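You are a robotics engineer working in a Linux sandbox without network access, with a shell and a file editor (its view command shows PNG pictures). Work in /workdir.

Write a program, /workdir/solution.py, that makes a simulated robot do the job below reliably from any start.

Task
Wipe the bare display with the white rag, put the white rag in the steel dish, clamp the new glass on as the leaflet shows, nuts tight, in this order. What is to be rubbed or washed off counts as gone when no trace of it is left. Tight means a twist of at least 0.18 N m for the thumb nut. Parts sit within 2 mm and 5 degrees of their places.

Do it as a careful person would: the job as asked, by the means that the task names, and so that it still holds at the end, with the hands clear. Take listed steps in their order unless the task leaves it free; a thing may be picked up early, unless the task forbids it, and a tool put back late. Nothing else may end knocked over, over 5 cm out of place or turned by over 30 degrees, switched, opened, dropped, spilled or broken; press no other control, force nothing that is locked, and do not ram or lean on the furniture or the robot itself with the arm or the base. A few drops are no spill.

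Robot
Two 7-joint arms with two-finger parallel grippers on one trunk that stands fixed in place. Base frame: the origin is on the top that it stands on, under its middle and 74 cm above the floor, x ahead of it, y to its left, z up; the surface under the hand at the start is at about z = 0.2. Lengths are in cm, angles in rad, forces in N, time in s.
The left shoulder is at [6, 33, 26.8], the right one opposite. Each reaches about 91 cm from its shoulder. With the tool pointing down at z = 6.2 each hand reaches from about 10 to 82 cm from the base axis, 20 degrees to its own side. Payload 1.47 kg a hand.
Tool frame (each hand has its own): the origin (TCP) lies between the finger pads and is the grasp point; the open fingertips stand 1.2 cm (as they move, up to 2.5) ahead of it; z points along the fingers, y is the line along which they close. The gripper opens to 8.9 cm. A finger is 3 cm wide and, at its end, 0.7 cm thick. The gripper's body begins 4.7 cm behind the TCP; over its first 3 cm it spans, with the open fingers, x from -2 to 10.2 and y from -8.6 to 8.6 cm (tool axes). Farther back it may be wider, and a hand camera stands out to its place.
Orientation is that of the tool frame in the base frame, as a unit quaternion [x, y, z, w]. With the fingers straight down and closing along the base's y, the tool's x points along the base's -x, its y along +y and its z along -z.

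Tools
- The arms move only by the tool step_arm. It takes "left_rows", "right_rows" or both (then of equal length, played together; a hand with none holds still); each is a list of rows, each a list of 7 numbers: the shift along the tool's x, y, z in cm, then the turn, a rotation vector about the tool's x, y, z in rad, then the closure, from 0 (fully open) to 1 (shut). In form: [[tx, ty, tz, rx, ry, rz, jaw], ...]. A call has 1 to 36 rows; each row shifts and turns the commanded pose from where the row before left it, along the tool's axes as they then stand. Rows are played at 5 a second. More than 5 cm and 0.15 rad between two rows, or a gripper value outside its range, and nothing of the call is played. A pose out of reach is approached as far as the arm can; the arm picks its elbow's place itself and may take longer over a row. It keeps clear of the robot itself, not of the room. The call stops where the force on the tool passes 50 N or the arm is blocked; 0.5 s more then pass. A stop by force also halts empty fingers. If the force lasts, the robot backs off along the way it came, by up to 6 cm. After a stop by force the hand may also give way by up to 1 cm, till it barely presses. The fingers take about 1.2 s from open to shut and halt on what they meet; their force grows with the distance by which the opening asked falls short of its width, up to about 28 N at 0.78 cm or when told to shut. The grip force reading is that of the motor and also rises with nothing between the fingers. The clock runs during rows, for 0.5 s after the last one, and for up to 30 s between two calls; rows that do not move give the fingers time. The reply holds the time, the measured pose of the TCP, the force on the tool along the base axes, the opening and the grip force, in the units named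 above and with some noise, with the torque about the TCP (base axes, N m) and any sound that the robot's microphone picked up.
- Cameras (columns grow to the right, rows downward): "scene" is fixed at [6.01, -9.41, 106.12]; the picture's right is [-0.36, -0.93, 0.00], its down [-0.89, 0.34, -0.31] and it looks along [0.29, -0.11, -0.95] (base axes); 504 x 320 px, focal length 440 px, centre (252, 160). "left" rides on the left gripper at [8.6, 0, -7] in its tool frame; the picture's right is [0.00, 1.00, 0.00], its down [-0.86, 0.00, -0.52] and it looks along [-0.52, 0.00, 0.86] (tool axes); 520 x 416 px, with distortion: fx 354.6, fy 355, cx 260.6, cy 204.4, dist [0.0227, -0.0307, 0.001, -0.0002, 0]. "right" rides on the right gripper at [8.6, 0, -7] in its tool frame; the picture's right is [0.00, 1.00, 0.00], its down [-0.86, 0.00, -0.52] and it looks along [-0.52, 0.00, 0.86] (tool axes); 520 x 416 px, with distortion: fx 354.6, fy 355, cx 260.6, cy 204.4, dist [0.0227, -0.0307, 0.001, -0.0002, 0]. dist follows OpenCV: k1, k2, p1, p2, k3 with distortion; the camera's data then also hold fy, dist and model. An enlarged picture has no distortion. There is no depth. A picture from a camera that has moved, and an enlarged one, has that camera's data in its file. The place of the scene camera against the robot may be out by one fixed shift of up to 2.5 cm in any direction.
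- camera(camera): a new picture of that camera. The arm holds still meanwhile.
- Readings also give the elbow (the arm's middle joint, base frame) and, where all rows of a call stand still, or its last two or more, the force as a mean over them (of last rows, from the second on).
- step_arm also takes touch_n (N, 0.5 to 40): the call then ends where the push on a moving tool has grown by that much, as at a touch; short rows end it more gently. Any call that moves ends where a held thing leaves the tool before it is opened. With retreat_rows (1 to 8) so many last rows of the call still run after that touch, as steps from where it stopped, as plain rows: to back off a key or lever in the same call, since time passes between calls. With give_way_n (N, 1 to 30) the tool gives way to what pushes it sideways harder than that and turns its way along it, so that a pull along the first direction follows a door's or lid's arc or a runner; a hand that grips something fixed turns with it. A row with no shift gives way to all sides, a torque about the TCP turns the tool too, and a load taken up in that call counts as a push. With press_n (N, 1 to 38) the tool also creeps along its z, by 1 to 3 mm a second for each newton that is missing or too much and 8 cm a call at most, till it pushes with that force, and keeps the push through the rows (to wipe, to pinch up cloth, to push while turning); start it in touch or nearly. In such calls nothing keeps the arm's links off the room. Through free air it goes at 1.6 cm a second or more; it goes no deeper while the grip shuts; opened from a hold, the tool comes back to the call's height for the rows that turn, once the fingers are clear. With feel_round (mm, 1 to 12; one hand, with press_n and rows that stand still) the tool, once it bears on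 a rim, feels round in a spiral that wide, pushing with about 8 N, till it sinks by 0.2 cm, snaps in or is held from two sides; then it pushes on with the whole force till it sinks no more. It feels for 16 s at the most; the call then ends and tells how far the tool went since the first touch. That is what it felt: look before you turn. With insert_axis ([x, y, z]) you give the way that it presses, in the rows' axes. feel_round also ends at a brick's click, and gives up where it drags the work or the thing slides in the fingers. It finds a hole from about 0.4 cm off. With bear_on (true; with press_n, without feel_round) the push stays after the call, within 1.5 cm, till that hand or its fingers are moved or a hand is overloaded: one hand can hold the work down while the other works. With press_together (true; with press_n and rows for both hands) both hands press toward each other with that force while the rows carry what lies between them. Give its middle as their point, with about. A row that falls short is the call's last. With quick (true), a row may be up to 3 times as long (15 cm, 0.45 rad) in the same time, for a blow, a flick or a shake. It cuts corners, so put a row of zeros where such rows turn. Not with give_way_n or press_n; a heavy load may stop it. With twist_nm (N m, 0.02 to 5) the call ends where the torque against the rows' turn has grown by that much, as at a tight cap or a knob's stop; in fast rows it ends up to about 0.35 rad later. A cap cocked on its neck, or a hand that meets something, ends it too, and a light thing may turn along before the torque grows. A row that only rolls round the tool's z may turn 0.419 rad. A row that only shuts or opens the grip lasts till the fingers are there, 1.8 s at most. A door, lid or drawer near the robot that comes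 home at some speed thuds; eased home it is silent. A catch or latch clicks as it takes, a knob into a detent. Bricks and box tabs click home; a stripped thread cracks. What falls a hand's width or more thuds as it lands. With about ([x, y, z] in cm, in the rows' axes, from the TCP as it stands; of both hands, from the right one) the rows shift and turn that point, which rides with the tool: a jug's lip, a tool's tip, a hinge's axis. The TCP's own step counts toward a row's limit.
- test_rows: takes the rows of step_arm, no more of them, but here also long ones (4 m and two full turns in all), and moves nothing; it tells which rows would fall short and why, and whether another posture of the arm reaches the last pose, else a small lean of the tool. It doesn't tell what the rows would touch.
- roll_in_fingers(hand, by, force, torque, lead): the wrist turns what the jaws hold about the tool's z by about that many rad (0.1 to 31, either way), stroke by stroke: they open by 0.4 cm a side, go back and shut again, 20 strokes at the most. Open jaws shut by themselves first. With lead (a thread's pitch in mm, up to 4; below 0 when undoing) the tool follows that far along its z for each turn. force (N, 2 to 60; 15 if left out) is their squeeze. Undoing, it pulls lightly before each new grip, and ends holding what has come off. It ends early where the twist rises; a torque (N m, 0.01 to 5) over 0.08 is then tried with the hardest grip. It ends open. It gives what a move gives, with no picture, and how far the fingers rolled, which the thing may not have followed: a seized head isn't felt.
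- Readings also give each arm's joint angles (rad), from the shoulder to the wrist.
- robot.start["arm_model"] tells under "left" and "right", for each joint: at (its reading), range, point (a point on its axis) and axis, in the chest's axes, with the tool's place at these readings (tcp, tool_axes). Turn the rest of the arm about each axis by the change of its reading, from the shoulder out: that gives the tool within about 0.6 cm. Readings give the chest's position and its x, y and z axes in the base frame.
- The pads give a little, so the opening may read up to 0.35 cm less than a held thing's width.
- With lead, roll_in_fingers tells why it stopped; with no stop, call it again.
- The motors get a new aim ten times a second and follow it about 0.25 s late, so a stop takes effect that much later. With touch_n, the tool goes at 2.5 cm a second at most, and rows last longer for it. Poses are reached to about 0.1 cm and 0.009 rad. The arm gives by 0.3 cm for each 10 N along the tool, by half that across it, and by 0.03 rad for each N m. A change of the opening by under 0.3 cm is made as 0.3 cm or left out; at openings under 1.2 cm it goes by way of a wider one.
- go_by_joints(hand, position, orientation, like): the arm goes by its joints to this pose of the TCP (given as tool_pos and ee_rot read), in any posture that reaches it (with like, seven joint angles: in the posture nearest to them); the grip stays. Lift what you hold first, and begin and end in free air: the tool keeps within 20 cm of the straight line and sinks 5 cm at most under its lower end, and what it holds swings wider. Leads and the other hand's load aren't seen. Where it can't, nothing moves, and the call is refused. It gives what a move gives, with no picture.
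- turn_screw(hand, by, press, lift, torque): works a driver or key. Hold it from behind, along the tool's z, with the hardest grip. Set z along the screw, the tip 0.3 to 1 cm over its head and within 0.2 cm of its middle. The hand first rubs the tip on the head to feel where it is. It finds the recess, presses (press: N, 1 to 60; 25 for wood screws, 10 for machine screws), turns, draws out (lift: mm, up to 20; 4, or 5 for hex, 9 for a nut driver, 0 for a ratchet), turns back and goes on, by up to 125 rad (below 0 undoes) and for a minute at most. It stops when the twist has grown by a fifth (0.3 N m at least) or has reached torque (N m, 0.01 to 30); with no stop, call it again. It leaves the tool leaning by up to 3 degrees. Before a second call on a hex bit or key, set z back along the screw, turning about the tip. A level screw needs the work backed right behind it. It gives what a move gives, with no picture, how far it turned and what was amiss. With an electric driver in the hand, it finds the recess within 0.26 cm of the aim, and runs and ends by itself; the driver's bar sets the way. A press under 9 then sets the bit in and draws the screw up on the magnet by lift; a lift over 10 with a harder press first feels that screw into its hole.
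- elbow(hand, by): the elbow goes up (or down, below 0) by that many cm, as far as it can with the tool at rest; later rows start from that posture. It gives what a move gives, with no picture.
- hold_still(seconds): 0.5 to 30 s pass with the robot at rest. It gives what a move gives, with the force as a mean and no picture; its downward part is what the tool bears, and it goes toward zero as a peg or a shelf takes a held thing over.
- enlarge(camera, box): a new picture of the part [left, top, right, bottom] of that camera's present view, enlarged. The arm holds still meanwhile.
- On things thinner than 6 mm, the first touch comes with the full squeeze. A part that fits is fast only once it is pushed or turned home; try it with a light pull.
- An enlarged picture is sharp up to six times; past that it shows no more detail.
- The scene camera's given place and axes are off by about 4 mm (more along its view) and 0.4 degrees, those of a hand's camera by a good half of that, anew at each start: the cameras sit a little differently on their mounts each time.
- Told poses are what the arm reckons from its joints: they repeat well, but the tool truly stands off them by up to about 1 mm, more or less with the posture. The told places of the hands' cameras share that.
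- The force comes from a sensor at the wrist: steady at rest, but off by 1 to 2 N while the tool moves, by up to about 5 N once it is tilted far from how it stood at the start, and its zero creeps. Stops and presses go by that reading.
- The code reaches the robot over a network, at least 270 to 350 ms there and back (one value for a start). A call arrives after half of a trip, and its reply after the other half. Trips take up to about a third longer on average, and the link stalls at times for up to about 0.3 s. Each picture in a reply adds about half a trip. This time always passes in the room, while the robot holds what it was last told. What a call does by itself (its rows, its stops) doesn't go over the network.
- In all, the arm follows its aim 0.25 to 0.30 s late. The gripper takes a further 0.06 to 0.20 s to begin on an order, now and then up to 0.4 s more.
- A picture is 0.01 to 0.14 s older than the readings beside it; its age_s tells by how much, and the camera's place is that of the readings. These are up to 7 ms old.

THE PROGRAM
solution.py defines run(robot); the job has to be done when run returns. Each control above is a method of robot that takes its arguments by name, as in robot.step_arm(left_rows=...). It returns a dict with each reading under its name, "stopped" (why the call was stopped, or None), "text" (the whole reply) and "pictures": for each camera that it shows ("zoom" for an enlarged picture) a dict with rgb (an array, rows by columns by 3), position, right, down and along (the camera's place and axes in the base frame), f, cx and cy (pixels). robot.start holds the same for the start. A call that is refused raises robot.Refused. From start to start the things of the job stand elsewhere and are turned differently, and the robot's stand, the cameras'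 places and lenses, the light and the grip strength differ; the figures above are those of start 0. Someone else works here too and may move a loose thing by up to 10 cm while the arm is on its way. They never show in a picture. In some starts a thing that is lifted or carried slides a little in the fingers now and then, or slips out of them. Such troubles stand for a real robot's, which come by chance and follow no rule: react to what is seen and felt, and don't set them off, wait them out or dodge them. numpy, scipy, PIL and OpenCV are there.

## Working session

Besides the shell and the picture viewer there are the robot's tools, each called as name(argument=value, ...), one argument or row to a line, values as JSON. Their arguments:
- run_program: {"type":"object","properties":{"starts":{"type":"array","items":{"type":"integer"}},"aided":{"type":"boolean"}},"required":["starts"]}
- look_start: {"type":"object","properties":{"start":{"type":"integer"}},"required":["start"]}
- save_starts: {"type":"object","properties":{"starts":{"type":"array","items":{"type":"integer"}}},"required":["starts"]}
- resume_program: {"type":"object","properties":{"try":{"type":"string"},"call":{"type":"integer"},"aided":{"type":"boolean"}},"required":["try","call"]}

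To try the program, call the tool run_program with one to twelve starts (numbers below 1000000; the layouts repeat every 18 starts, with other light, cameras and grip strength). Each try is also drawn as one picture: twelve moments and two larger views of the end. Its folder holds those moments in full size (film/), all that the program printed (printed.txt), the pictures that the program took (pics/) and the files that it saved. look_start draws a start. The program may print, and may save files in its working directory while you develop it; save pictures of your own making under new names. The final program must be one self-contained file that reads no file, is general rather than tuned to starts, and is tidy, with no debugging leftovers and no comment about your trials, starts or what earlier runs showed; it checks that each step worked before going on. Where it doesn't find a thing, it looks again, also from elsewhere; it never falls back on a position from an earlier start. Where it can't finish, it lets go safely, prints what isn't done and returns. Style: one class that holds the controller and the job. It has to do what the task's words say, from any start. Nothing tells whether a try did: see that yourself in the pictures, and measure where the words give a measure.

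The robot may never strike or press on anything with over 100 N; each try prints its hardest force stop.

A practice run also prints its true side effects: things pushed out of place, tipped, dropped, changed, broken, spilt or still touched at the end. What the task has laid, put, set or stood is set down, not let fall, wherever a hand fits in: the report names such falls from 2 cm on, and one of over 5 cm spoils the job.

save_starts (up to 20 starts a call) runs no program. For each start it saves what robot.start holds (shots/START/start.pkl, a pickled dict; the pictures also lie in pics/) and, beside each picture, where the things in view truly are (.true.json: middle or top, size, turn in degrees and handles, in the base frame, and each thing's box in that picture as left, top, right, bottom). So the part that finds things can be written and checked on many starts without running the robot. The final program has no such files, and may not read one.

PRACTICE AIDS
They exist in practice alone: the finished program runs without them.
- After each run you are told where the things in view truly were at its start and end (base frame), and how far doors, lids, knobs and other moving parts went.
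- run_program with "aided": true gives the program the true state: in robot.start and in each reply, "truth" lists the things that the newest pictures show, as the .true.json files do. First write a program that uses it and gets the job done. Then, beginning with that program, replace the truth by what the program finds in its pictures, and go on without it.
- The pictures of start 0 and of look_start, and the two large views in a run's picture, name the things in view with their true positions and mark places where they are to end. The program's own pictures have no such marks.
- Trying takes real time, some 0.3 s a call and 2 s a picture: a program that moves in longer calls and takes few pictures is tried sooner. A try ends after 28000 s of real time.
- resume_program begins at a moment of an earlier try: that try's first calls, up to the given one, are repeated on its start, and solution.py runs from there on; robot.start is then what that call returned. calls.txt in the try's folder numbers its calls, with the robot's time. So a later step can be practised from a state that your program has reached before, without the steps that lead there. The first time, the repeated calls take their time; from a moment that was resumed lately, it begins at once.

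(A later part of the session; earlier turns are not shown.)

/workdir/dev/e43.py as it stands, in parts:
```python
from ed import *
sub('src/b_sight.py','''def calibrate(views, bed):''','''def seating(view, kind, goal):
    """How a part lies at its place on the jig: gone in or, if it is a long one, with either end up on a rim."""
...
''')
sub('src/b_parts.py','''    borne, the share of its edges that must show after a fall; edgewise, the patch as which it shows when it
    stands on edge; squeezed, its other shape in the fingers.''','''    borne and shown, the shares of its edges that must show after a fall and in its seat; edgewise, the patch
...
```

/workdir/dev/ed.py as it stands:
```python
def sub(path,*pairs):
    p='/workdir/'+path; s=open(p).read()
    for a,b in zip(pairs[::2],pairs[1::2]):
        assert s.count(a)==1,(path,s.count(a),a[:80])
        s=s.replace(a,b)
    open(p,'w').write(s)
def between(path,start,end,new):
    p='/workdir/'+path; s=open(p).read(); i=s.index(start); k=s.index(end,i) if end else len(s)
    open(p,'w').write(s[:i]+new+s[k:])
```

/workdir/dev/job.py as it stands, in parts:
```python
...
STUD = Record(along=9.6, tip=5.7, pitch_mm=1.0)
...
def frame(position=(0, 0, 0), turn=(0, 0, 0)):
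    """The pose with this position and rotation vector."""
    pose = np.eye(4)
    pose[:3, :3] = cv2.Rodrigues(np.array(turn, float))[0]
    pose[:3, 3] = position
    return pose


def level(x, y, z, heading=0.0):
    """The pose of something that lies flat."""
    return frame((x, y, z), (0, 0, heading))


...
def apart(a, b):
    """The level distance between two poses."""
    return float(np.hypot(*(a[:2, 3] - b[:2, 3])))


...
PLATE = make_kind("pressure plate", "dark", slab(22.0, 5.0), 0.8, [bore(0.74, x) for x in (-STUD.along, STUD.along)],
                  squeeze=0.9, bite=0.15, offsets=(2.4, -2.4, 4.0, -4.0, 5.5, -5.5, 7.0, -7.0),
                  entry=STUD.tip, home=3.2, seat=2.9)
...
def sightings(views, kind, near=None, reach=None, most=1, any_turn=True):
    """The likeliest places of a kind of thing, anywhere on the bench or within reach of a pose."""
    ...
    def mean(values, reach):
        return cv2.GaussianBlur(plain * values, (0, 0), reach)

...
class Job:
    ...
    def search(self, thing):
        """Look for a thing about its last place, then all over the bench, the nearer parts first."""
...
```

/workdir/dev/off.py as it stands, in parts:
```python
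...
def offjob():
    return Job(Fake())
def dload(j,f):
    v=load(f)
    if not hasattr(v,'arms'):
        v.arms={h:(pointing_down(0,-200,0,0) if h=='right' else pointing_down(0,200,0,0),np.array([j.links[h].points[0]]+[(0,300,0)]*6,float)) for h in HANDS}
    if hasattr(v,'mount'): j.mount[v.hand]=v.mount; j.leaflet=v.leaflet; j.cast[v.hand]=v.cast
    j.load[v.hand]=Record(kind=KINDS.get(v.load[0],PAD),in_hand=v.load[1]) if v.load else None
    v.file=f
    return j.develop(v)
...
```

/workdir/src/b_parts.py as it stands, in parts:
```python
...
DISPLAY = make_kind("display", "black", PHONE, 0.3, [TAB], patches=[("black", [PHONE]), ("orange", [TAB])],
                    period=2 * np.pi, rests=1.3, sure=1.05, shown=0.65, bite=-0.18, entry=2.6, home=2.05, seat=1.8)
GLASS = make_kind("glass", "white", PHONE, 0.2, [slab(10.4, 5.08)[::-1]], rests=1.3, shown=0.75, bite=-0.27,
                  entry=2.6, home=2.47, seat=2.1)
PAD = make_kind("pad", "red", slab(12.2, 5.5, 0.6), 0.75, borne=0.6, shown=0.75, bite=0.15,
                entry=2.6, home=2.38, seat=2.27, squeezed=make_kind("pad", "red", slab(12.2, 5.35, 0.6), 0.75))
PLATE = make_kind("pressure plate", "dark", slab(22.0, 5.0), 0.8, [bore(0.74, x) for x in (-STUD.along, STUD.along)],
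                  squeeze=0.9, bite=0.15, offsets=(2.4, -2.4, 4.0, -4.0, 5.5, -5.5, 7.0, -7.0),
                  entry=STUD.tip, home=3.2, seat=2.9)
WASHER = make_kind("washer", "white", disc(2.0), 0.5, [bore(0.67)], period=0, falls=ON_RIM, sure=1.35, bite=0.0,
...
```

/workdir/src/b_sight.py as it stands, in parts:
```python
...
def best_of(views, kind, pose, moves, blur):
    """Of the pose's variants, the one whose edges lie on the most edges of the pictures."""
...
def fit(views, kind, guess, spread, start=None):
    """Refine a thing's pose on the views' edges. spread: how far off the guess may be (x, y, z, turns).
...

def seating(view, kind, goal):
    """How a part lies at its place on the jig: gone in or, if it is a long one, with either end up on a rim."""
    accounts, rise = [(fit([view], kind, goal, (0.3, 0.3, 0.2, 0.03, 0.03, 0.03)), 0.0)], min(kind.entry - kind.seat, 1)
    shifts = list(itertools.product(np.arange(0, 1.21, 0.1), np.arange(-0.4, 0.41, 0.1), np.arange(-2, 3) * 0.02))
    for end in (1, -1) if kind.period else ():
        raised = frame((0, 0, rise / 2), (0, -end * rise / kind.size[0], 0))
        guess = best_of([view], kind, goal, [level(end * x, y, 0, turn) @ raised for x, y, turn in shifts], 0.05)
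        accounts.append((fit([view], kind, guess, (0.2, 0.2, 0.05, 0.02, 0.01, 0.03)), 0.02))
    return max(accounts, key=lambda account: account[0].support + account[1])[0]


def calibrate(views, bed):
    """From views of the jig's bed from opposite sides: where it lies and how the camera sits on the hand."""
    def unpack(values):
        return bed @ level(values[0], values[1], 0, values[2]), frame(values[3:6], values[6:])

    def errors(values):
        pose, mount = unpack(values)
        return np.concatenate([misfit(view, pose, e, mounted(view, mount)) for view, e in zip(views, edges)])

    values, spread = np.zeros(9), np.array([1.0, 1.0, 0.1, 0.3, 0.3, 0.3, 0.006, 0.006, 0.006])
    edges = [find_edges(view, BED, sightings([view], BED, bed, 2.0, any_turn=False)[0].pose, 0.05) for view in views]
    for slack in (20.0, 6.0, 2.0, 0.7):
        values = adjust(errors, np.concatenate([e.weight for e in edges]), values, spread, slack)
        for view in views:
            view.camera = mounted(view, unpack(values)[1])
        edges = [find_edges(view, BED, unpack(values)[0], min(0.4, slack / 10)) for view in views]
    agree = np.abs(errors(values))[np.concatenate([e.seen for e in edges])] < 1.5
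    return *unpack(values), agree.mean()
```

View /workdir/dev/m.png

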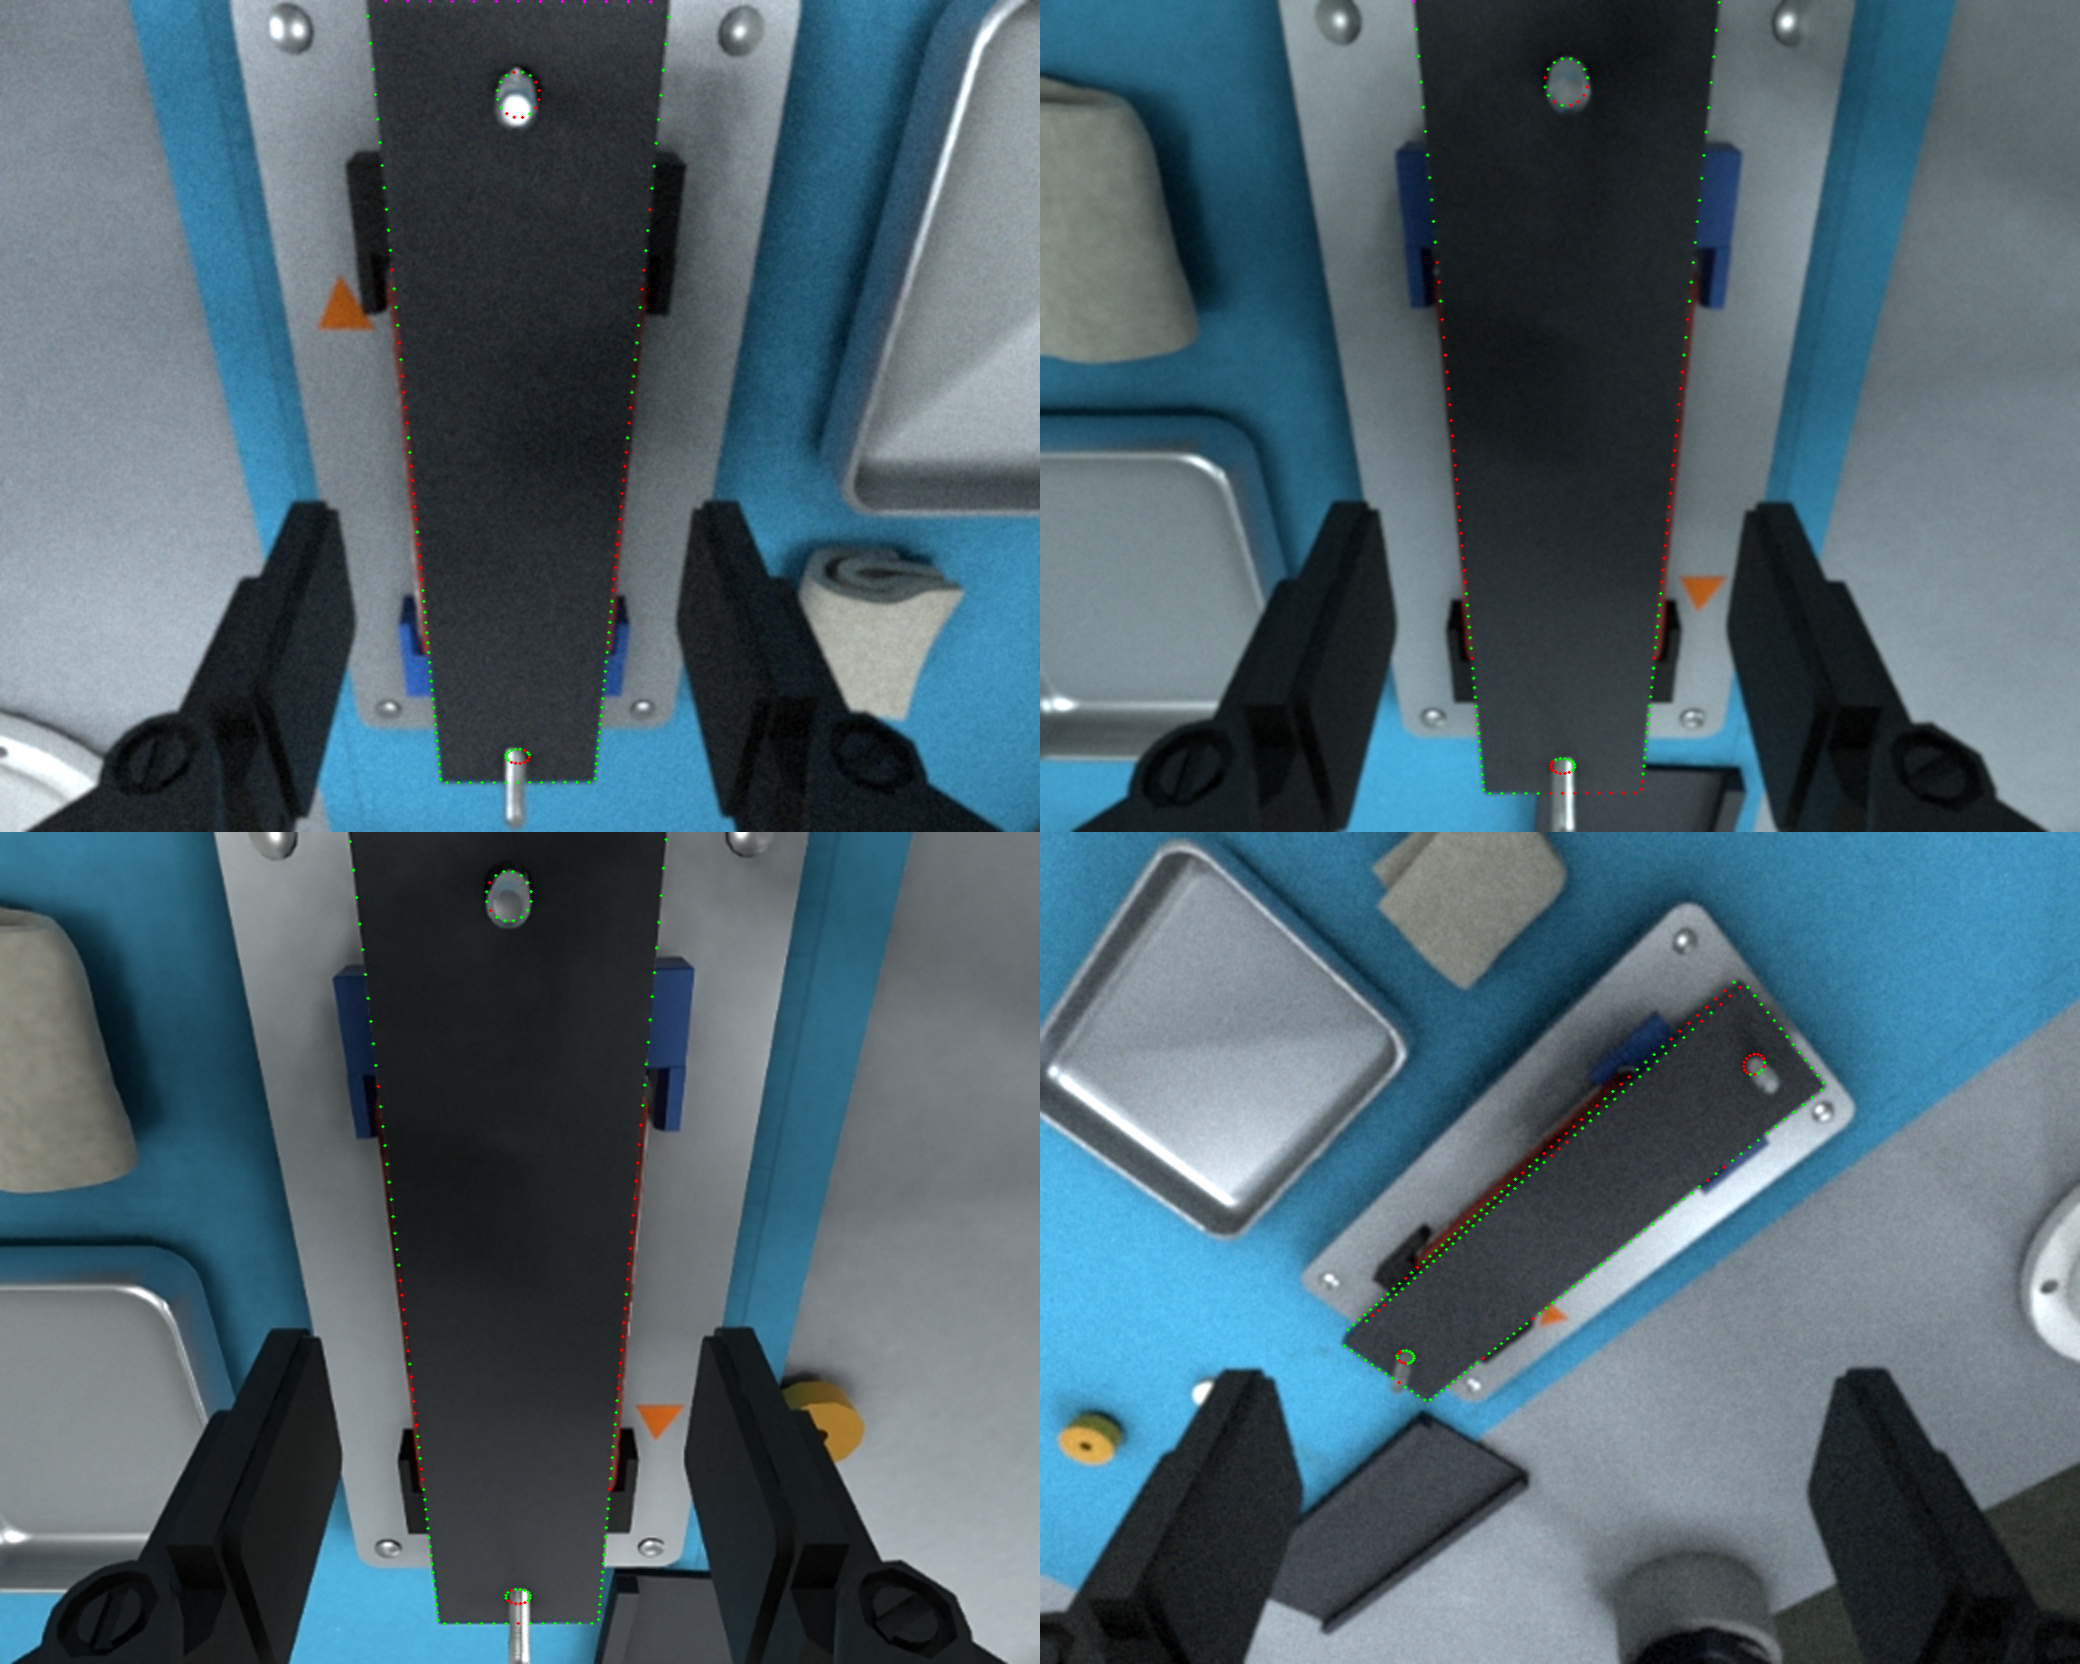

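```bash
cd /workdir/dev; cat > g5.py <<'EOF'
from off import *
for run in sorted(glob.glob('/workdir/runs/043_*'))+sorted(glob.glob('/workdir/runs/041_*')):
    j=offjob(); fs=sorted(glob.glob(run+'/v00[1-4]*.pkl')); vs=[dload(j,f) for f in fs]
    s=sightings(vs,PLATE,most=12); best=s[0].pose
    other=[x for x in s if apart(x.pose,best)>9]
    print(run[-3:],'%.2f+%.2f'%(s[0].score,s[0].support),' '.join('%.2f+%.2f'%(x.score,x.support) for x in sorted(other,key=lambda x:-x.score-x.support)[:3]),flush=True)
EOF
timeout 500 python3 g5.py; grep -h "sits" ../runs/04[13]_*/log.txt | grep "2.9, 3.7" | awk '{print $(NF-7)}' | sort | head -5
```

```text
557 0.83+0.99 0.38+0.52 0.39+0.42 0.42+0.16
570 0.81+0.97 0.38+0.39 0.35+0.39 0.34+0.33
571 0.83+0.98 0.41+0.43 0.36+0.43 0.37+0.35
572 0.87+0.98 0.41+0.40 0.40+0.34 0.36+0.35
573 0.85+0.99 0.39+0.42 0.36+0.42 0.33+0.40
574 0.83+0.97 0.38+0.44 0.40+0.40 0.36+0.35
575 0.84+1.00 0.37+0.59 0.39+0.46 0.37+0.21
576 0.83+0.97 0.41+0.59 0.35+0.54 0.39+0.39
577 0.78+0.88 0.37+0.41 0.37+0.40 0.33+0.36
578 0.84+0.97 0.40+0.47 0.40+0.46 0.35+0.43
579 0.86+0.96 0.40+0.38 0.38+0.37 0.34+0.32
580 0.90+1.00 0.44+0.54 0.38+0.50 0.42+0.41
504 0.81+1.00 0.39+0.60 0.39+0.41 0.34+0.16
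508 0.89+0.95 0.43+0.54 0.37+0.51 0.40+0.40
512 0.84+0.99 0.38+0.56 0.39+0.39 0.34+0.33
513 0.87+0.92 0.43+0.41 0.42+0.38 0.36+0.33
514 0.88+1.00 0.41+0.39 0.41+0.38 0.36+0.33
515 0.81+0.97 0.38+0.40 0.34+0.34 0.39+0.27
517 0.85+0.96 0.42+0.43 0.47+0.00 0.39+0.00
520 0.84+1.00 0.39+0.42 0.41+0.39 0.37+0.35
521 0.82+0.99 0.39+0.54 0.37+0.40 0.37+0.10
522 0.85+1.00 0.42+0.57 0.36+0.53 0.40+0.41
526 0.87+0.98 0.42+0.54 0.37+0.49 0.39+0.39
528 0.87+0.98 0.41+0.59 0.36+0.55 0.39+0.40
0.61/0.92
0.64/0.91
0.67/0.92
0.69/0.91
0.71/0.91
```

```bash
cd /workdir/dev; cat > e44.py <<'EOF'
from ed import *
between('src/b_sight.py','def seating(','def calibrate(','''def seating(view, kind, goal):
    """How a part lies at its place on the jig. One that belongs between the guides may have an end up on them."""
    accounts, rise = [(fit([view], kind, goal, (0.3, 0.3, 0.2, 0.03, 0.03, 0.03)), 0.0)], kind.entry - kind.seat
    shifts = list(itertools.product(np.arange(0, 1.21, 0.1), np.arange(-0.4, 0.41, 0.1), np.arange(-2, 3) * 0.02))
    for end in (1, -1) if kind in (DISPLAY, GLASS, PAD) else ():
        raised = frame((0, 0, rise / 2), (0, -end * rise / kind.size[0], 0))
        guess = best_of([view], kind, goal, [level(end * x, y, 0, turn) @ raised for x, y, turn in shifts], 0.05)
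        accounts.append((fit([view], kind, guess, (0.2, 0.2, 0.05, 0.02, 0.01, 0.03)), 0.02))
    return max(accounts, key=lambda account: account[0].support + account[1])[0]


'''.replace('kind in (DISPLAY, GLASS, PAD)','kind.name in (DISPLAY.name, GLASS.name, PAD.name)'))
sub('src/b_parts.py','''                  squeeze=0.9, bite=0.15, offsets=(2.4, -2.4, 4.0, -4.0, 5.5, -5.5, 7.0, -7.0),
                  entry=STUD.tip, home=3.2, seat=2.9)''','''                  sure=1.2, borne=0.55, shown=0.45, squeeze=0.9, bite=0.15,
                  offsets=(2.4, -2.4, 4.0, -4.0, 5.5, -5.5, 7.0, -7.0), entry=STUD.tip, home=3.2, seat=2.9)''')
EOF
python3 e44.py; cd ..; sh dev/build.sh; cd runs;  awk '/== place_on_jig guide/{p=1} /== place_on_jig washer/{p=0} p' 043_start573/log.txt | cut -c1-170; grep -B8 -A6 "could not get" 043_start576/log.txt | cut -c1-200; echo; grep -h "sits" 043_*/log.txt | grep "2.[23], 3.0" | cut -c1-150
```

```text
[  78.7|  109] == place_on_jig guide #5
[  90.3|  120]   confirm 13 end guide True (46.00 -61.63 0.21 166.2° t0.3) 0.88+0.90/1.00  TRUE [46.0, -61.6] [0.2, 1.4] y-14.0 t0
[  90.3|  120]   take ('right', 'folded') (46.18 -62.07 2.39 -14.0° t0.0) open 8.2 merit 3.81 off 0.0  
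[ 100.3|  129]   grip 6.8 15.3 (45.95 -61.65 2.42 -14.1° t0.2) [-0.7, 0.4, -0.3]
[ 102.0|  134]   hold 14 (-0.05 0.06 -0.01 0.1° t0.2) 0.89/1.00 at (45.98 -61.74 7.64 166.0° t0.3) TRUE [46.0, -61.7] [7.6, 8.8] y-14.0 t0
[ 113.5|  157]   hold 15 (0.01 -0.14 -0.02 -0.0° t0.8) 0.89/1.00 at (28.12 -26.59 3.05 90.0° t0.8) TRUE [28.1, -26.6] [3.0, 4.3] y-90.0 t0
[ 118.4|  165]   lower to 3.16 touch 3.63 part 1.40
[ 121.8|  169]   sits 16 True (-0.02 -0.04 0.03 0.0° t0.1) 0.95/1.00 TRUE [28.0, -26.5] [1.4, 2.6] y-90.0 t0
[ 121.8|  169] == place_on_jig display #6
[ 126.8|  175]   confirm 17 display True (26.67 -0.69 1.23 -13.2° t0.1) 0.28+0.96/1.00  TRUE [26.7, -0.6] [1.3, 1.6] y-13.0 t0
[ 126.8|  175]   take ('right', 'folded') (26.69 -0.22 3.26 -13.5° t0.0) open 7.1 merit 4.16 off -0.0  
[ 136.1|  183]   grip 5.67 14.0 (26.65 -0.67 3.30 -13.1° t0.1) [-0.7, 0.3, 0.0]
[ 137.9|  186]   hold 18 (0.01 -0.09 -0.08 0.1° t0.2) 0.97/1.00 at (26.71 -0.75 7.89 -13.0° t0.2) TRUE [26.8, -0.7] [7.9, 8.2] y-13.0 t0
[ 143.3|  196]   hold 19 (0.04 0.09 0.02 0.1° t0.1) 0.95/1.00 at (28.18 -20.10 3.07 -89.9° t0.3) TRUE [28.1, -20.1] [3.0, 3.4] y-90.0 t0
[ 147.3|  200]   lower to 3.37 touch 4.50 part 2.49
[ 165.8|  230]    FELT {'the right tool went since the first touch': [-0.05, 0.01, -0.24]}
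[ 169.5|  236]   sits 20 True (-0.04 -0.01 -0.04 -0.3° t0.5) 0.78/1.00 TRUE [28.0, -20.1] [1.8, 2.1] y-90.0 t0
[ 169.5|  236] == place_on_jig glass #7
[ 174.3|  241]   confirm 21 glass True (29.27 10.01 1.30 166.7° t0.3) 0.91+0.94/1.00  TRUE [29.3, 10.1] [1.3, 1.5] y-13.0 t0
[ 174.3|  241]   take ('right', 'folded') (29.10 10.34 3.17 -13.4° t0.0) open 7.1 merit 4.14 off 0.0  
[ 183.5|  249]   grip 5.67 14.3 (29.29 10.03 3.16 -13.4° t0.1) [-0.2, 0.2, 0.1]
[ 185.2|  253]   hold 22 (-0.00 0.05 -0.00 0.1° t0.2) 0.91/1.00 at (29.30 9.96 7.87 166.6° t0.2) TRUE [29.3, 10.0] [7.9, 8.0] y-13.0 t0
[ 191.3|  263]   hold 23 (-0.04 -0.06 0.01 0.1° t0.3) 0.99/1.00 at (28.09 -20.12 3.16 90.1° t0.1) TRUE [28.1, -20.1] [3.1, 3.3] y-90.0 t0
[ 195.3|  268]   lower to 3.41 touch 4.20 part 2.34
[ 198.4|  273]   sits 24 True (-0.02 0.02 -0.01 0.1° t0.1) 1.00/1.00 TRUE [28.0, -20.0] [2.1, 2.3] y-90.0 t0
[ 198.4|  273] == place_on_jig pad #8
[ 204.7|  281]   confirm 25 pad True (41.46 -42.51 0.23 31.1° t0.4) 0.98+1.00/1.00  TRUE [41.4, -42.4] [0.2, 0.9] y31.0 t0
[ 204.7|  281]   take ('right', 'folded') (41.58 -42.95 2.52 -148.9° t0.0) open 6.9 merit 4.17 off 0.0  
[ 214.4|  290]   grip 5.35 11.7 (41.49 -42.54 2.51 -148.9° t0.1) [-1.2, 0.0, -0.3]
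[ 216.2|  294]   hold 26 (-0.01 -0.15 0.00 0.0° t0.4) 0.99/1.00 at (41.50 -42.63 7.44 31.1° t0.2) TRUE [41.4, -42.5] [7.4, 8.1] y31.0 t0
[ 223.6|  304]   hold 27 (0.10 0.09 0.00 -0.0° t0.5) 0.93/1.00 at (27.97 -20.04 3.08 89.8° t0.7) TRUE [27.9, -20.2] [3.1, 3.8] y90.0 t0
[ 227.7|  309]   lower to 4.11 touch 4.58 part 2.26
[ 230.7|  313]   sits 28 True (-0.04 0.05 -0.01 -0.1° t0.9) 0.96/1.00 TRUE [27.9, -20.2] [2.2, 3.0] y90.0 t0
[ 230.7|  313] == place_on_jig plate #9
[ 236.4|  319]   confirm 29 pressure plate True (22.99 -48.88 0.24 61.7° t0.1) 0.89+0.94/0.92  TRUE [23.0, -48.8] [0.2, 1.0] y-118.0 t0
[ 236.4|  319]   take ('right', 'folded') (22.08 -51.23 2.61 -118.4° t0.0) open 6.4 merit 2.91 off 2.4  
[ 245.7|  327]   grip 5.0 21.6 (21.86 -50.96 2.63 -118.3° t0.2) [-0.6, -0.3, -0.6]
[ 247.4|  331]   hold 30 (0.04 -0.09 0.02 0.1° t0.2) 0.95/0.56 at (23.14 -48.90 7.43 61.7° t0.2) TRUE [23.1, -48.8] [7.4, 8.3] y-118.0 t0
[ 252.1|  338]   hold 31 (0.04 0.04 -0.02 -0.1° t0.3) 0.97/0.64 at (27.99 -20.07 6.18 90.1° t0.3) TRUE [27.9, -20.0] [6.1, 7.1] y-90.0 t0
[ 259.0|  346]   lower to 4.82 touch 5.37 part 2.96
[ 262.1|  351]   sits 32 True (0.08 0.06 0.00 0.1° t0.1) 0.67/0.92 TRUE [27.9, -20.1] [2.9, 3.7] y-90.0 t0
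[ 677.0|  850]   take ('right', 'upright') (47.34 -4.10 2.98 75.0° t0.0) open 4.2 merit 4.20 off 0.0  
[ 686.8|  859]   grip 2.73 16.6 (47.24 -4.35 2.97 75.2° t0.2) [0.1, 0.5, -0.7]
[ 688.5|  864]   hold 82 (-0.04 0.01 0.01 -0.0° t0.6) 0.98/1.00 at (47.22 -4.36 7.05 75.2° t0.6) TRUE [47.2, -4.1] [7.0, 8.5] y61.0 t0
[ 693.0|  872]   hold 83 (-0.01 0.04 0.00 -0.0° t0.4) 0.98/1.00 at (27.89 -34.72 6.23 89.8° t0.3) TRUE [27.9, -34.5] [6.2, 7.6] y75.0 t0
[ 697.6|  878]   lower to 7.04 touch 7.53 part 4.76
[ 700.1|  882]   sits 84 True (-0.04 -0.05 0.04 0.0° t0.3) 0.96/1.00 TRUE [28.0, -34.6] [4.8, 6.2] y68.0 t0
[ 700.1|  882] == place_on_jig nut #13
[ 702.1|  884]    REFUSED go_by_joints it found no way there; nothing moved {'position': [42.82, 9.13, 9.8], 'like': [0.85, 0.44, -0.0, 1.84, -0.0, 0.86, -1.24]}
Mishap: the right arm could not get to its place.
[ 705.9|  888]   confirm 85 nut True (42.76 8.93 0.26 0.0° t0.1) 0.97+0.94/1.00  TRUE [42.7, 9.1] [0.2, 1.6] y-75.0 t0
[ 705.9|  888]   take ('right', 'upright') (42.82 9.13 2.98 90.0° t0.0) open 4.2 merit 4.15 off 0.0  
[ 716.3|  899]   grip 2.59 14.7 (42.73 8.92 2.94 90.0° t0.2) [-0.5, 0.4, -0.4]
[ 718.0|  903]   hold 86 (-0.07 0.04 0.01 -0.0° t0.7) 0.92/1.00 at (42.66 8.83 7.07 90.0° t0.6) TRUE [42.6, 9.1] [7.1, 8.5] y-67.0 t0
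[ 720.4|  906]    LOST in go_by_joints stopped (right hand): the held thing left the tool; the commanded pose is now the measured one [[28.01, 47.91, 21.97], [41.2, -2.36, 13.41]] [8.88, 2.08]
Mishap: the nut slipped out of the fingers.

[ 196.9|  266]   sits 28 True (0.06 -0.02 -0.02 -0.2° t0.2) 1.00/1.00 TRUE [28.0, -24.9] [2.3, 3.0] y-90.0 t0
[ 287.6|  380]   sits 37 True (0.03 -0.04 -0.03 0.1° t0.2) 0.98/1.00 TRUE [28.0, -15.0] [2.2, 3.0] y-90.0 t0
[ 215.7|  289]   sits 28 True (-0.02 0.01 -0.03 0.1° t0.3) 0.93/1.00 TRUE [23.0, -20.0] [2.2, 3.0] y90.0 t0
[ 210.6|  283]   sits 28 True (-0.01 -0.04 -0.03 -0.1° t0.1) 0.98/1.00 TRUE [23.0, -15.1] [2.2, 3.0] y-90.0 t0
[ 230.7|  313]   sits 28 True (-0.04 0.05 -0.01 -0.1° t0.9) 0.96/1.00 TRUE [27.9, -20.2] [2.2, 3.0] y90.0 t0
[ 257.6|  343]   sits 30 True (-0.02 -0.04 -0.02 0.1° t0.1) 0.95/1.00 TRUE [28.0, -15.0] [2.2, 3.0] y-90.0 t0
[ 199.4|  270]   sits 27 True (-0.01 -0.04 0.00 0.1° t0.3) 0.98/1.00 TRUE [28.0, -25.0] [2.3, 3.0] y-90.0 t0
[ 212.9|  289]   sits 27 True (-0.03 0.01 -0.00 0.0° t0.5) 0.90/1.00 TRUE [28.0, -25.1] [2.3, 3.0] y90.0 t0
[ 223.1|  308]   sits 28 True (0.05 -0.05 -0.03 0.1° t0.2) 0.98/1.00 TRUE [28.0, -20.0] [2.2, 3.0] y-90.0 t0
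[ 345.2|  457]   sits 38 True (-0.00 -0.02 -0.04 -0.2° t0.1) 0.95/1.00 TRUE [28.0, -20.1] [2.3, 3.0] y-90.0 t0
[ 217.1|  305]   sits 28 True (-0.03 -0.10 -0.01 0.1° t0.3) 0.95/1.00 TRUE [28.1, -20.0] [2.3, 3.0] y-90.0 t0
[ 211.5|  287]   sits 27 True (-0.03 -0.05 -0.00 0.2° t0.1) 0.97/1.00 TRUE [28.0, -25.0] [2.2, 3.0] y90.0 t0
```

```bash
cd /workdir/runs; cat > ../dev/s3.py <<'EOF'
import re,glob,collections,numpy as np
rows=collections.defaultdict(list)
for f in sorted(glob.glob('0[2-4]*/log.txt')):
    if f[:3]<'026': continue
    kind=None; jig=None
    for l in open(f):
        m=re.search(r'== place_on_jig (\w+)',l)
        if m: kind=m[1]
        m=re.search(r'sits \d+ True \((\S+) (\S+) \S+ .*TRUE \[(\S+), (\S+)\] \[(\S+), (\S+)\] y(\S+) t0',l)
        if m and kind in('pad','glass','display','plate'):
            x,y=float(m[3]),float(m[4]); dx=x-min((23,28),key=lambda a:abs(a-x)); dy=y-min((-15,-20,-25),key=lambda a:abs(a-y))
            rows[kind].append((round(dx,1),round(dy,1),float(m[1]),float(m[2]),f[:12]))
for k,r in rows.items():
    print(k,len(r),sorted(collections.Counter((abs(a[0]),abs(a[1])) for a in r).items()))
    print('   mean',np.mean([a[:2] for a in r],0).round(3),'sd',np.std([a[:2] for a in r],0).round(3),[a for a in r if np.hypot(*a[:2])>0.19])
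EOF
python3 ../dev/s3.py; grep -h "  jig" 043_*/log.txt | cut -c1-120
```

```text
display 66 [((0.0, 0.0), 35), ((0.0, 0.1), 21), ((0.1, 0.0), 6), ((0.1, 0.1), 4)]
   mean [ 0.    -0.038] sd [0.039 0.049] []
glass 61 [((0.0, 0.0), 38), ((0.0, 0.1), 16), ((0.1, 0.0), 5), ((0.1, 0.1), 2)]
   mean [-0.005 -0.03 ] sd [0.034 0.046] []
pad 64 [((0.0, 0.0), 36), ((0.0, 0.1), 10), ((0.1, 0.0), 12), ((0.1, 0.1), 5), ((0.1, 0.2), 1)]
   mean [ 0.019 -0.02 ] sd [0.05  0.051] [(-0.1, -0.2, -0.04, 0.05, '043_start573')]
plate 60 [((0.0, 0.0), 27), ((0.0, 0.1), 23), ((0.1, 0.0), 2), ((0.1, 0.1), 8)]
   mean [-0.01  -0.012] sd [0.04  0.071] []
[  54.2|   84]   jig (27.93 -25.00 0.00 90.2° t0.0) [ 0.07 -0.17 -0.08] [0.09 0.09 0.03]
[  75.5|  105]   jig (28.01 -24.94 0.00 90.0° t0.0) [ 0.1  -0.06 -0.26] [-0.01 -0.08 -0.03]
[  54.5|   83]   jig (28.04 -15.11 0.00 89.9° t0.0) [ 0.17 -0.07 -0.15] [0.03 0.16 0.01]
[  76.1|  109]   jig (27.90 -15.10 0.00 90.0° t0.0) [0.26 0.07 0.03] [ 0.06 -0.    0.05]
[  53.5|   81]   jig (23.10 -20.03 0.00 89.9° t0.0) [-0.07  0.22  0.02] [ 0.03 -0.11  0.05]
[  79.6|  111]   jig (22.91 -19.99 0.00 89.8° t0.0) [-0.05  0.21  0.08] [0.04 0.19 0.09]
[  56.1|   85]   jig (22.93 -15.09 0.00 89.9° t0.0) [ 0.21 -0.15  0.18] [0.2  0.04 0.22]
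[  78.8|  111]   jig (23.10 -15.04 0.00 90.3° t0.0) [-0.15  0.05 -0.12] [ 0.    0.11 -0.02]
[  54.6|   84]   jig (28.03 -20.09 0.00 90.0° t0.0) [ 0.22 -0.18  0.05] [-0.07  0.18 -0.15]
[  78.7|  109]   jig (27.93 -19.93 0.00 89.9° t0.0) [-0.35 -0.01 -0.05] [0.06 0.07 0.05]
[  55.0|   84]   jig (28.07 -14.92 0.00 90.0° t0.0) [ 0.38  0.09 -0.47] [-0.13  0.04 -0.16]
[  76.0|  105]   jig (27.96 -15.06 0.00 90.0° t0.0) [-0.09  0.03 -0.1 ] [0.05 0.33 0.06]
[  54.1|   82]   jig (28.28 -25.04 0.00 89.7° t0.0) [-0.07 -0.25 -0.01] [ 0.1  -0.17  0.09]
[  74.8|  105]   jig (27.89 -25.03 0.00 89.9° t0.0) [-0.12  0.13 -0.07] [ 0.    0.13 -0.02]
[  55.5|   83]   jig (27.96 -25.10 0.00 89.9° t0.0) [ 0.15 -0.03 -0.15] [-0.06  0.22 -0.12]
[  76.7|  106]   jig (28.05 -24.93 0.00 90.2° t0.0) [-0.09  0.01  0.12] [ 0.02  0.19 -0.01]
[  53.7|   83]   jig (28.12 -19.93 0.00 90.0° t0.0) [-0.18 -0.15  0.04] [0.08 0.14 0.1 ]
[  79.7|  113]   jig (27.91 -20.05 0.00 90.0° t0.0) [ 0.01  0.13 -0.07] [ 0.01 -0.1   0.03]
[  54.2|   84]   jig (27.88 -20.01 0.00 90.0° t0.0) [-0.04  0.16 -0.12] [0.11 0.31 0.14]
[  78.6|  112]   jig (28.04 -20.01 0.00 89.9° t0.0) [ 0.19  0.14 -0.31] [-0.02 -0.07 -0.02]
[  53.2|   82]   jig (28.00 -19.99 0.00 89.9° t0.0) [ 0.08  0.04 -0.15] [-0.06  0.02 -0.06]
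[  76.8|  109]   jig (28.01 -20.12 0.00 89.9° t0.0) [0.02 0.04 0.02] [0.09 0.16 0.1 ]
[  52.7|   78]   jig (28.04 -25.09 0.00 90.0° t0.0) [-0.25  0.17  0.2 ] [0.1  0.09 0.15]
[  74.4|  101]   jig (27.99 -24.96 0.00 90.1° t0.0) [ 0.16  0.13 -0.01] [0.09 0.42 0.16]
```

```bash
cd /workdir; cat src/c_motion.py
```

```text
class Job:
    """The controller of both arms and the job that it carries out."""

    def __init__(self, robot):
        self.robot = robot
        self.state = dict(robot.start)
        self.chest = np.eye(4)
        self.chest[:3, :3] = np.transpose(self.state["chest axes"])
        self.chest[:3, 3] = self.state["chest position"]
        self.links = {hand: self.read_links(self.state["arm_model"][hand]) for hand in HANDS}
        self.postures, self.blocked = {}, []
        self.aim = {hand: self.tool(hand) for hand in HANDS}
        self.opening = dict.fromkeys(HANDS, FULL_OPENING)
        self.load = dict.fromkeys(HANDS)
        self.mount = {hand: np.eye(4) for hand in HANDS}
        self.cast = {hand: np.zeros(2) for hand in HANDS}
        self.jig, self.bounds = {}, NEAREST_BOUNDS
        self.leaflet = self.mat = self.rest = self.smear = None
        self.overview, self.things, self.undone = [], [], []

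    # ------------------------------------------------------------------ readings

    def call(self, control, **arguments):
        """Use a control, keep its readings and raise the alarm if a hand has lost its load."""
        reply = getattr(self.robot, control)(**arguments)
        self.state.update(reply)
        left_tool = "left the tool" in (reply["stopped"] or "")
        for hand, thing in self.load.items():
            if thing is not None and (left_tool or self.width(hand) < self.opening[hand] + 0.2):
                thing.pose, thing.upset = at_height(flat(self.tool(hand) @ thing.in_hand), MAT), True
                self.load[hand], self.aim[hand] = None, self.tool(hand)
                raise RuntimeError(f"the {thing.kind.name} slipped out of the fingers")
        return reply

    def tool(self, hand):
        turn = Rotation.from_quat(self.state[hand + "_ee_rot"]).as_rotvec()
        return frame(self.state[hand + "_tool_pos"], turn)

    def joints(self, hand):
        return np.array(self.state[hand + "_joint angles"], float)

    def width(self, hand):
        return self.state[hand + "_width"]

    def style(self, hand):
        return "folded" if abs(self.joints(hand)[4]) > np.pi / 2 else "upright"

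    # ------------------------------------------------------------------ kinematics

    def read_links(self, model):
        axes = np.array(model["axis"]) @ self.chest[:3, :3].T
        home = frame(model["tcp"], Rotation.from_matrix(np.transpose(model["tool_axes"])).as_rotvec())
        return Record(zero=np.array(model["at"]), limits=np.array(model["range"]), home=self.chest @ home,
                      points=apply(self.chest, model["point"]),
                      axes=axes / np.linalg.norm(axes, axis=1, keepdims=True))

    def chain(self, hand, joints):
        """The tool's pose at these joint angles, and a point on and the direction of each axis."""
        links = self.links[hand]
        turn, shift, points, axes = np.eye(3), np.zeros(3), [], []
        for point, axis, angle in zip(links.points, links.axes, joints - links.zero):
            points.append(turn @ point + shift)
            axes.append(turn @ axis)
            turn = turn @ cv2.Rodrigues(axis * angle)[0]
            shift = points[-1] - turn @ point
        moved = np.eye(4)
        moved[:3, :3], moved[:3, 3] = turn, shift
        return moved @ links.home, np.array(points), np.array(axes)

    def polar(self, hand, pose):
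        """Distance and bearing of a pose from the arm's column."""
        x, y = pose[:2, 3] - self.links[hand].points[0, :2]
        return np.hypot(x, y), np.arctan2(y, x)

    def from_polar(self, hand, radius, bearing, z):
        x, y = self.links[hand].points[0, :2] + radius * np.array([np.cos(bearing), np.sin(bearing)])
        return pointing_down(x, y, z, bearing)

    def solve(self, hand, pose, joints, twist):
        """Joint angles for the pose, from a guess, with the forearm's twist held; None if out of reach."""
        joints = np.array(joints, float)
        for _ in range(25):
            tool, points, axes = self.chain(hand, joints)
            turn = cv2.Rodrigues(pose[:3, :3] @ tool[:3, :3].T)[0].ravel()
            error = np.r_[(pose[:3, 3] - tool[:3, 3]) / 20, turn, twist - joints[4]]
            if np.abs(error).max() < 1e-3:
                return joints
            jacobian = np.r_[np.cross(axes, tool[:3, 3] - points).T / 20, axes.T, np.eye(7)[4:5]]
            step = np.linalg.solve(jacobian.T @ jacobian + 1e-4 * np.eye(7), jacobian.T @ error)
            joints += step * min(1.0, 0.5 / np.abs(step).max())
        return None

    def posture(self, hand, style, pose):
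        """The joint angles with which the arm takes a pose in that style; None if it cannot."""
        key = (hand, style, *np.round(pose[:3, 3] * 2), *np.round(pose[:3, 2], 2))
        if key not in self.postures:
            self.postures[key] = self.arm_posture(hand, style, pose)
        if self.postures[key] is None:
            return None
        joints = self.postures[key].copy()
        roll = self.chain(hand, joints)[0][:3, :3].T @ pose[:3, 0]
        axis = self.links[hand].axes[6] @ self.links[hand].home[:3, 2]
        joints[6] = wrap(joints[6] + np.sign(axis) * np.arctan2(roll[1], roll[0]))
        return joints if abs(joints[6]) < self.links[hand].limits[6, 1] - 0.15 else None

    def arm_posture(self, hand, style, pose):
        radius, bearing = self.polar(hand, pose)
        swing = bearing * np.sign(self.links[hand].axes[0, 2])
        if style == "folded":
            seed, twists = [swing + 0.7, 0.6, -1.0, 1.9, -2.5, -0.95, 0.0], (-2.5, -2.25, -2.75)
        else:
            seed, twists = [swing, 0.0, 0.0, 2.2, 0.0, 0.9, 0.0], (np.interp(radius, (24, 34), (-0.6, 0)),)
        low, high = self.links[hand].limits[:6].T
        for twist in twists:
            joints = seed
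            for share in (0.0, 0.5):
                on_the_way = self.from_polar(hand, 40 + share * (radius - 40), bearing, pose[2, 3])
                joints = None if joints is None else self.solve(hand, on_the_way, joints, twist)
            if joints is not None:
                roll = self.chain(hand, joints)[0][:3, :3].T @ pose[:3, 0]
                unrolled = pose @ frame(turn=(0, 0, -np.arctan2(roll[1], roll[0])))
                joints = self.solve(hand, unrolled, joints, twist)
            if joints is not None and np.all((joints[:6] > low + 0.05) & (joints[:6] < high - 0.05)):
                if joints[3] > 0.62:
                    return joints
        return None

    def clearance(self, hand, joints, opening, load=None):
        """The least distance of arm, hand and load from columns, mast, wall, leaflet and what is on the bench."""
        tool, points, _ = self.chain(hand, joints)
        side = opening / 2
        balls = [(0, 0, -9, 4.5), (9.5, 0, -8.5, 3.5), (4.5, 0, -11, 3.0)]
        for sign in (-1, 1):
            balls += [(0, sign * (side + 2.2), -5, 2.0), (0, sign * (side + 0.6), fingertip(opening) - 1, 1.2)]
        if load is not None:
            half = load.kind.size[0] / 2
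            reach = np.arange(0, half, 3.0)
            balls += [(*apply(load.in_hand, (x, 0, 0)), 2.0) for x in np.r_[reach - half + 1, half - 1 - reach]]
        balls = np.array(balls, float)
        centres, radii = apply(tool, balls[:, :3]), balls[:, 3]
        column = COLUMN_RADIUS + np.interp(tool[2, 3], (2.0, 5.4), (1.9, 0.0))
        gaps = [np.hypot(*(centres[:, :2] - self.links[other].points[0, :2]).T) - radii - column for other in HANDS]
        links = np.r_[points[[3, 5, 6]], [(points[3] + points[5]) / 2], apply(tool, [(0, 0, -27)])]
        girths = np.array([7.0, 5.5, 4.5, 6.0, 5.0])
        stock, wall = self.bounds
        gaps.append(np.maximum(stock - links[:, 0], links[:, 2] - STOCK.height) - girths)
        gaps.append((links[:, 2] - girths - STUD.tip)[[0, 1, 3]])
        centres, radii = np.r_[centres, links], np.r_[radii, girths]
        x, y, z = centres.T
        gaps.append(np.hypot(x + 2, y) - radii - 4)
        gaps.append(np.maximum(np.hypot(np.maximum(x - 7, 0), y) - 3, z - 9) - radii)
        gaps.append(y - wall - radii)
        if self.leaflet is not None:
            along, deep, high = apply(inverse(self.leaflet), centres).T
            outside = np.array([np.abs(along) - LEAFLET.width / 2, high - LEAFLET.height,
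                                high * np.cos(LEAFLET.slope) - deep * np.sin(LEAFLET.slope)])
            gaps.append(np.hypot(np.maximum(outside[0], 0), np.maximum(outside[1:].max(0), 0))
                        + np.minimum(outside.max(0), 0) - radii - 0.7)
        return float(np.concatenate(gaps).min())

    def room_at(self, arm, pose, opening, load=None):
        """The clearance with which the arm takes a pose and the hovering pose above it."""
        if any(hand == arm[0] and apart(pose, other) < 3 and pose[:3, 0] @ other[:3, 0] > 0.9
               for hand, other in self.blocked):
            return -np.inf
        room = np.inf
        for z in {pose[2, 3], max(pose[2, 3], HOVER)}:
            joints = self.posture(*arm, at_height(pose, z))
            if joints is None:
                return -np.inf
            room = min(room, self.clearance(arm[0], joints, opening, load))
        return room

    # ------------------------------------------------------------------ moving

    def path_is_clear(self, hand, start, end):
        """Whether the straight way in joint space stays clear and does not sag."""
        def height(joints):
            tool = self.chain(hand, joints)[0]
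            return tool[2, 3] - (0 if load is None else abs(tool[2, 0]) * load.kind.size[0] / 2)

        opening, load = self.width(hand), self.load[hand]
        floor = min(HOVER, height(start), height(end)) - 0.6
        needed = min(0.5, *(self.clearance(hand, joints, opening, load) for joints in (start, end))) - 0.3
        way = np.linspace(start, end, 4 + int(np.abs(end - start).max() / 0.12))[1:-1]
        return all(height(joints) >= floor and self.clearance(hand, joints, opening, load) >= needed for joints in way)

    def detours(self, hand, style, start, end):
        """Lists of postures by way of which an arm might get from start to end, the plainest first."""
        first, last = (self.chain(hand, joints)[0] for joints in (start, end))
        (r0, b0), (r1, b1) = self.polar(hand, first), self.polar(hand, last)
        top = max(first[2, 3], last[2, 3])
        for rise in (1.5, 5.0, 10.0):
            for radius in ((r0 + r1) / 2, 32.0, 26.0, 38.0):
                for stops in ([((b0 + b1) / 2, 0.5)], [(b0, 0), (b1, 1)], [(b0, 0), (b0, 1), (b1, 1)],
                              [(b0, 0), (b1, 0), (b1, 1)]):
                    way = [self.posture(hand, style, self.from_polar(hand, radius, bearing, top + rise))
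                           for bearing, _ in stops]
                    yield [None if joints is None else np.r_[joints[:6], start[6] + share * (end[6] - start[6])]
                           for joints, (_, share) in zip(way, stops)]
            line = np.linspace(at_height(first, top + rise)[:3, 3], at_height(last, top + rise)[:3, 3], 6)
            yield [self.solve(hand, frame(place, turn_of(self.chain(hand, joints)[0])), joints, joints[4])
                   for place, joints in zip(line, np.linspace(start, end, 6))][1:-1]

    def route(self, hand, style, start, end):
        """Postures that lead from start to end: straight, or by way of a roomier place."""
        for way in itertools.chain([[]], self.detours(hand, style, start, end)):
            roomy = all(joints is not None and self.clearance(hand, joints, self.width(hand), self.load[hand]) > 0.5
                        for joints in way)
            if roomy and all(self.path_is_clear(hand, a, b) for a, b in zip([start, *way], [*way, end])):
                return [*way, end]
        return None

    def hop(self, hand, joints, pose=None):
        """Go to a posture by the joints, in pieces if it is far. False if the robot refuses."""
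        start = self.joints(hand)
        pieces = int(np.abs(joints - start)[[0, 1, 3, 4, 5]].max() / 1.3) + 1
        for piece in range(1, pieces + 1):
            like = start + (joints - start) * piece / pieces
            aim = pose if piece == pieces and pose is not None else self.chain(hand, like)[0]
            try:
                reply = self.call("go_by_joints", hand=hand, position=aim[:3, 3].tolist(), like=like.tolist(),
                                  orientation=Rotation.from_matrix(aim[:3, :3]).as_quat().tolist())
            except self.robot.Refused:
                return False
            self.aim[hand] = self.tool(hand) if reply["stopped"] else aim
            if reply["stopped"]:
                return False
        return True

    def change_style(self, hand, style):
        """Fold or unfold the wrist, high up in the open."""
        station = self.from_polar(hand, 32.0, -0.25, 33.0) @ frame(turn=(0, 0, -1.3))
        if not self.travel((hand, self.style(hand)), station):
            return False
        start, end = self.joints(hand), self.posture(hand, style, station)
        return all(self.hop(hand, start + share * (end - start)) for share in (0.3, 0.7, 1.0))

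    def travel(self, arm, pose):
        """Bring the tool to a pose in free air, over the top of everything. False if there is no way."""
        hand, style = arm
        end = self.posture(hand, style, pose)
        if end is None:
            return False
        if style == self.style(hand) and np.allclose(self.aim[hand], pose):
            return True
        self.rise(hand)
        if style != self.style(hand) and not self.change_style(hand, style):
            return False
        way = self.route(hand, style, self.joints(hand), end)
        if way is None:
            return False
        return all(self.hop(hand, joints) for joints in way[:-1]) and self.hop(hand, end, pose)

    def rise(self, hand):
        if self.tool(hand)[2, 3] < HOVER - 0.5:
            self.slide(hand, at_height(self.aim[hand], HOVER))

    def go(self, arm, pose):
        """Send the other arm out of the way and this one to a pose in free air."""
        self.park("left" if arm[0] == "right" else "right")
        if not self.travel(arm, pose):
            self.blocked.append((arm[0], pose))
            raise RuntimeError(f"the {arm[0]} arm could not get to its place")

    def park(self, hand):
        """Take the arm, and a folded arm's elbow too, out of the other one's way."""
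        style = self.style(hand)
        place = pointing_down(*PARKING[hand, style], 0.0)
        if apart(self.tool(hand), place) < 2:
            return
        if not self.travel((hand, style), place):
            self.rise(hand)
        elif style == "folded":
            tucked = self.solve(hand, place, self.joints(hand), -2.85)
            if tucked is not None:
                self.hop(hand, tucked, place)

    def rows(self, hand, start, end, step):
        """Rows for step_arm that lead straight from one pose to another."""
        shift, turn = end[:3, 3] - start[:3, 3], turn_of(inverse(start) @ end)
        count = int(max(1, np.ceil(np.linalg.norm(shift) / step), np.ceil(np.linalg.norm(turn) / 0.12)))
        jaw = float(np.clip(1 - self.opening[hand] / FULL_OPENING, 0, 1))
        axes = [(start @ frame(turn=turn * row / count))[:3, :3] for row in range(count)]
        return [[*map(float, shift @ turned / count), *map(float, turn / count), jaw] for turned in axes]

    def slide(self, hand, pose, step=2.0, **options):
        """Move the tool straight to a pose; returns why it stopped on the way, if it did.

        The rows start from the commanded pose, which is steadier than the measured one.
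        """
        start, stopped = self.aim[hand], None
        rows = self.rows(hand, start, pose, step)
        while rows and not stopped:
            stopped = self.call("step_arm", **{hand + "_rows": rows[:36]}, **options)["stopped"]
            rows = rows[36:]
        way, got = pose[:3, 3] - start[:3, 3], self.tool(hand)[:3, 3]
        if stopped:
            pose = frame(way * (way @ (got - pose[:3, 3])) / max(way @ way, 1e-9)) @ pose
        self.aim[hand] = pose if np.linalg.norm(got - pose[:3, 3]) < 0.4 else self.tool(hand)
        return stopped

    def lower(self, hand, z, step=0.2, force=4.0):
        """Sink to a height, or till the tool touches something; returns whether it did."""
        return bool(self.slide(hand, at_height(self.aim[hand], z), step, touch_n=force))

    def grip(self, hand, opening):
        """Move the fingers and return the opening at which they end."""
        self.opening[hand] = opening
        self.slide(hand, self.aim[hand])
        return self.width(hand)
```

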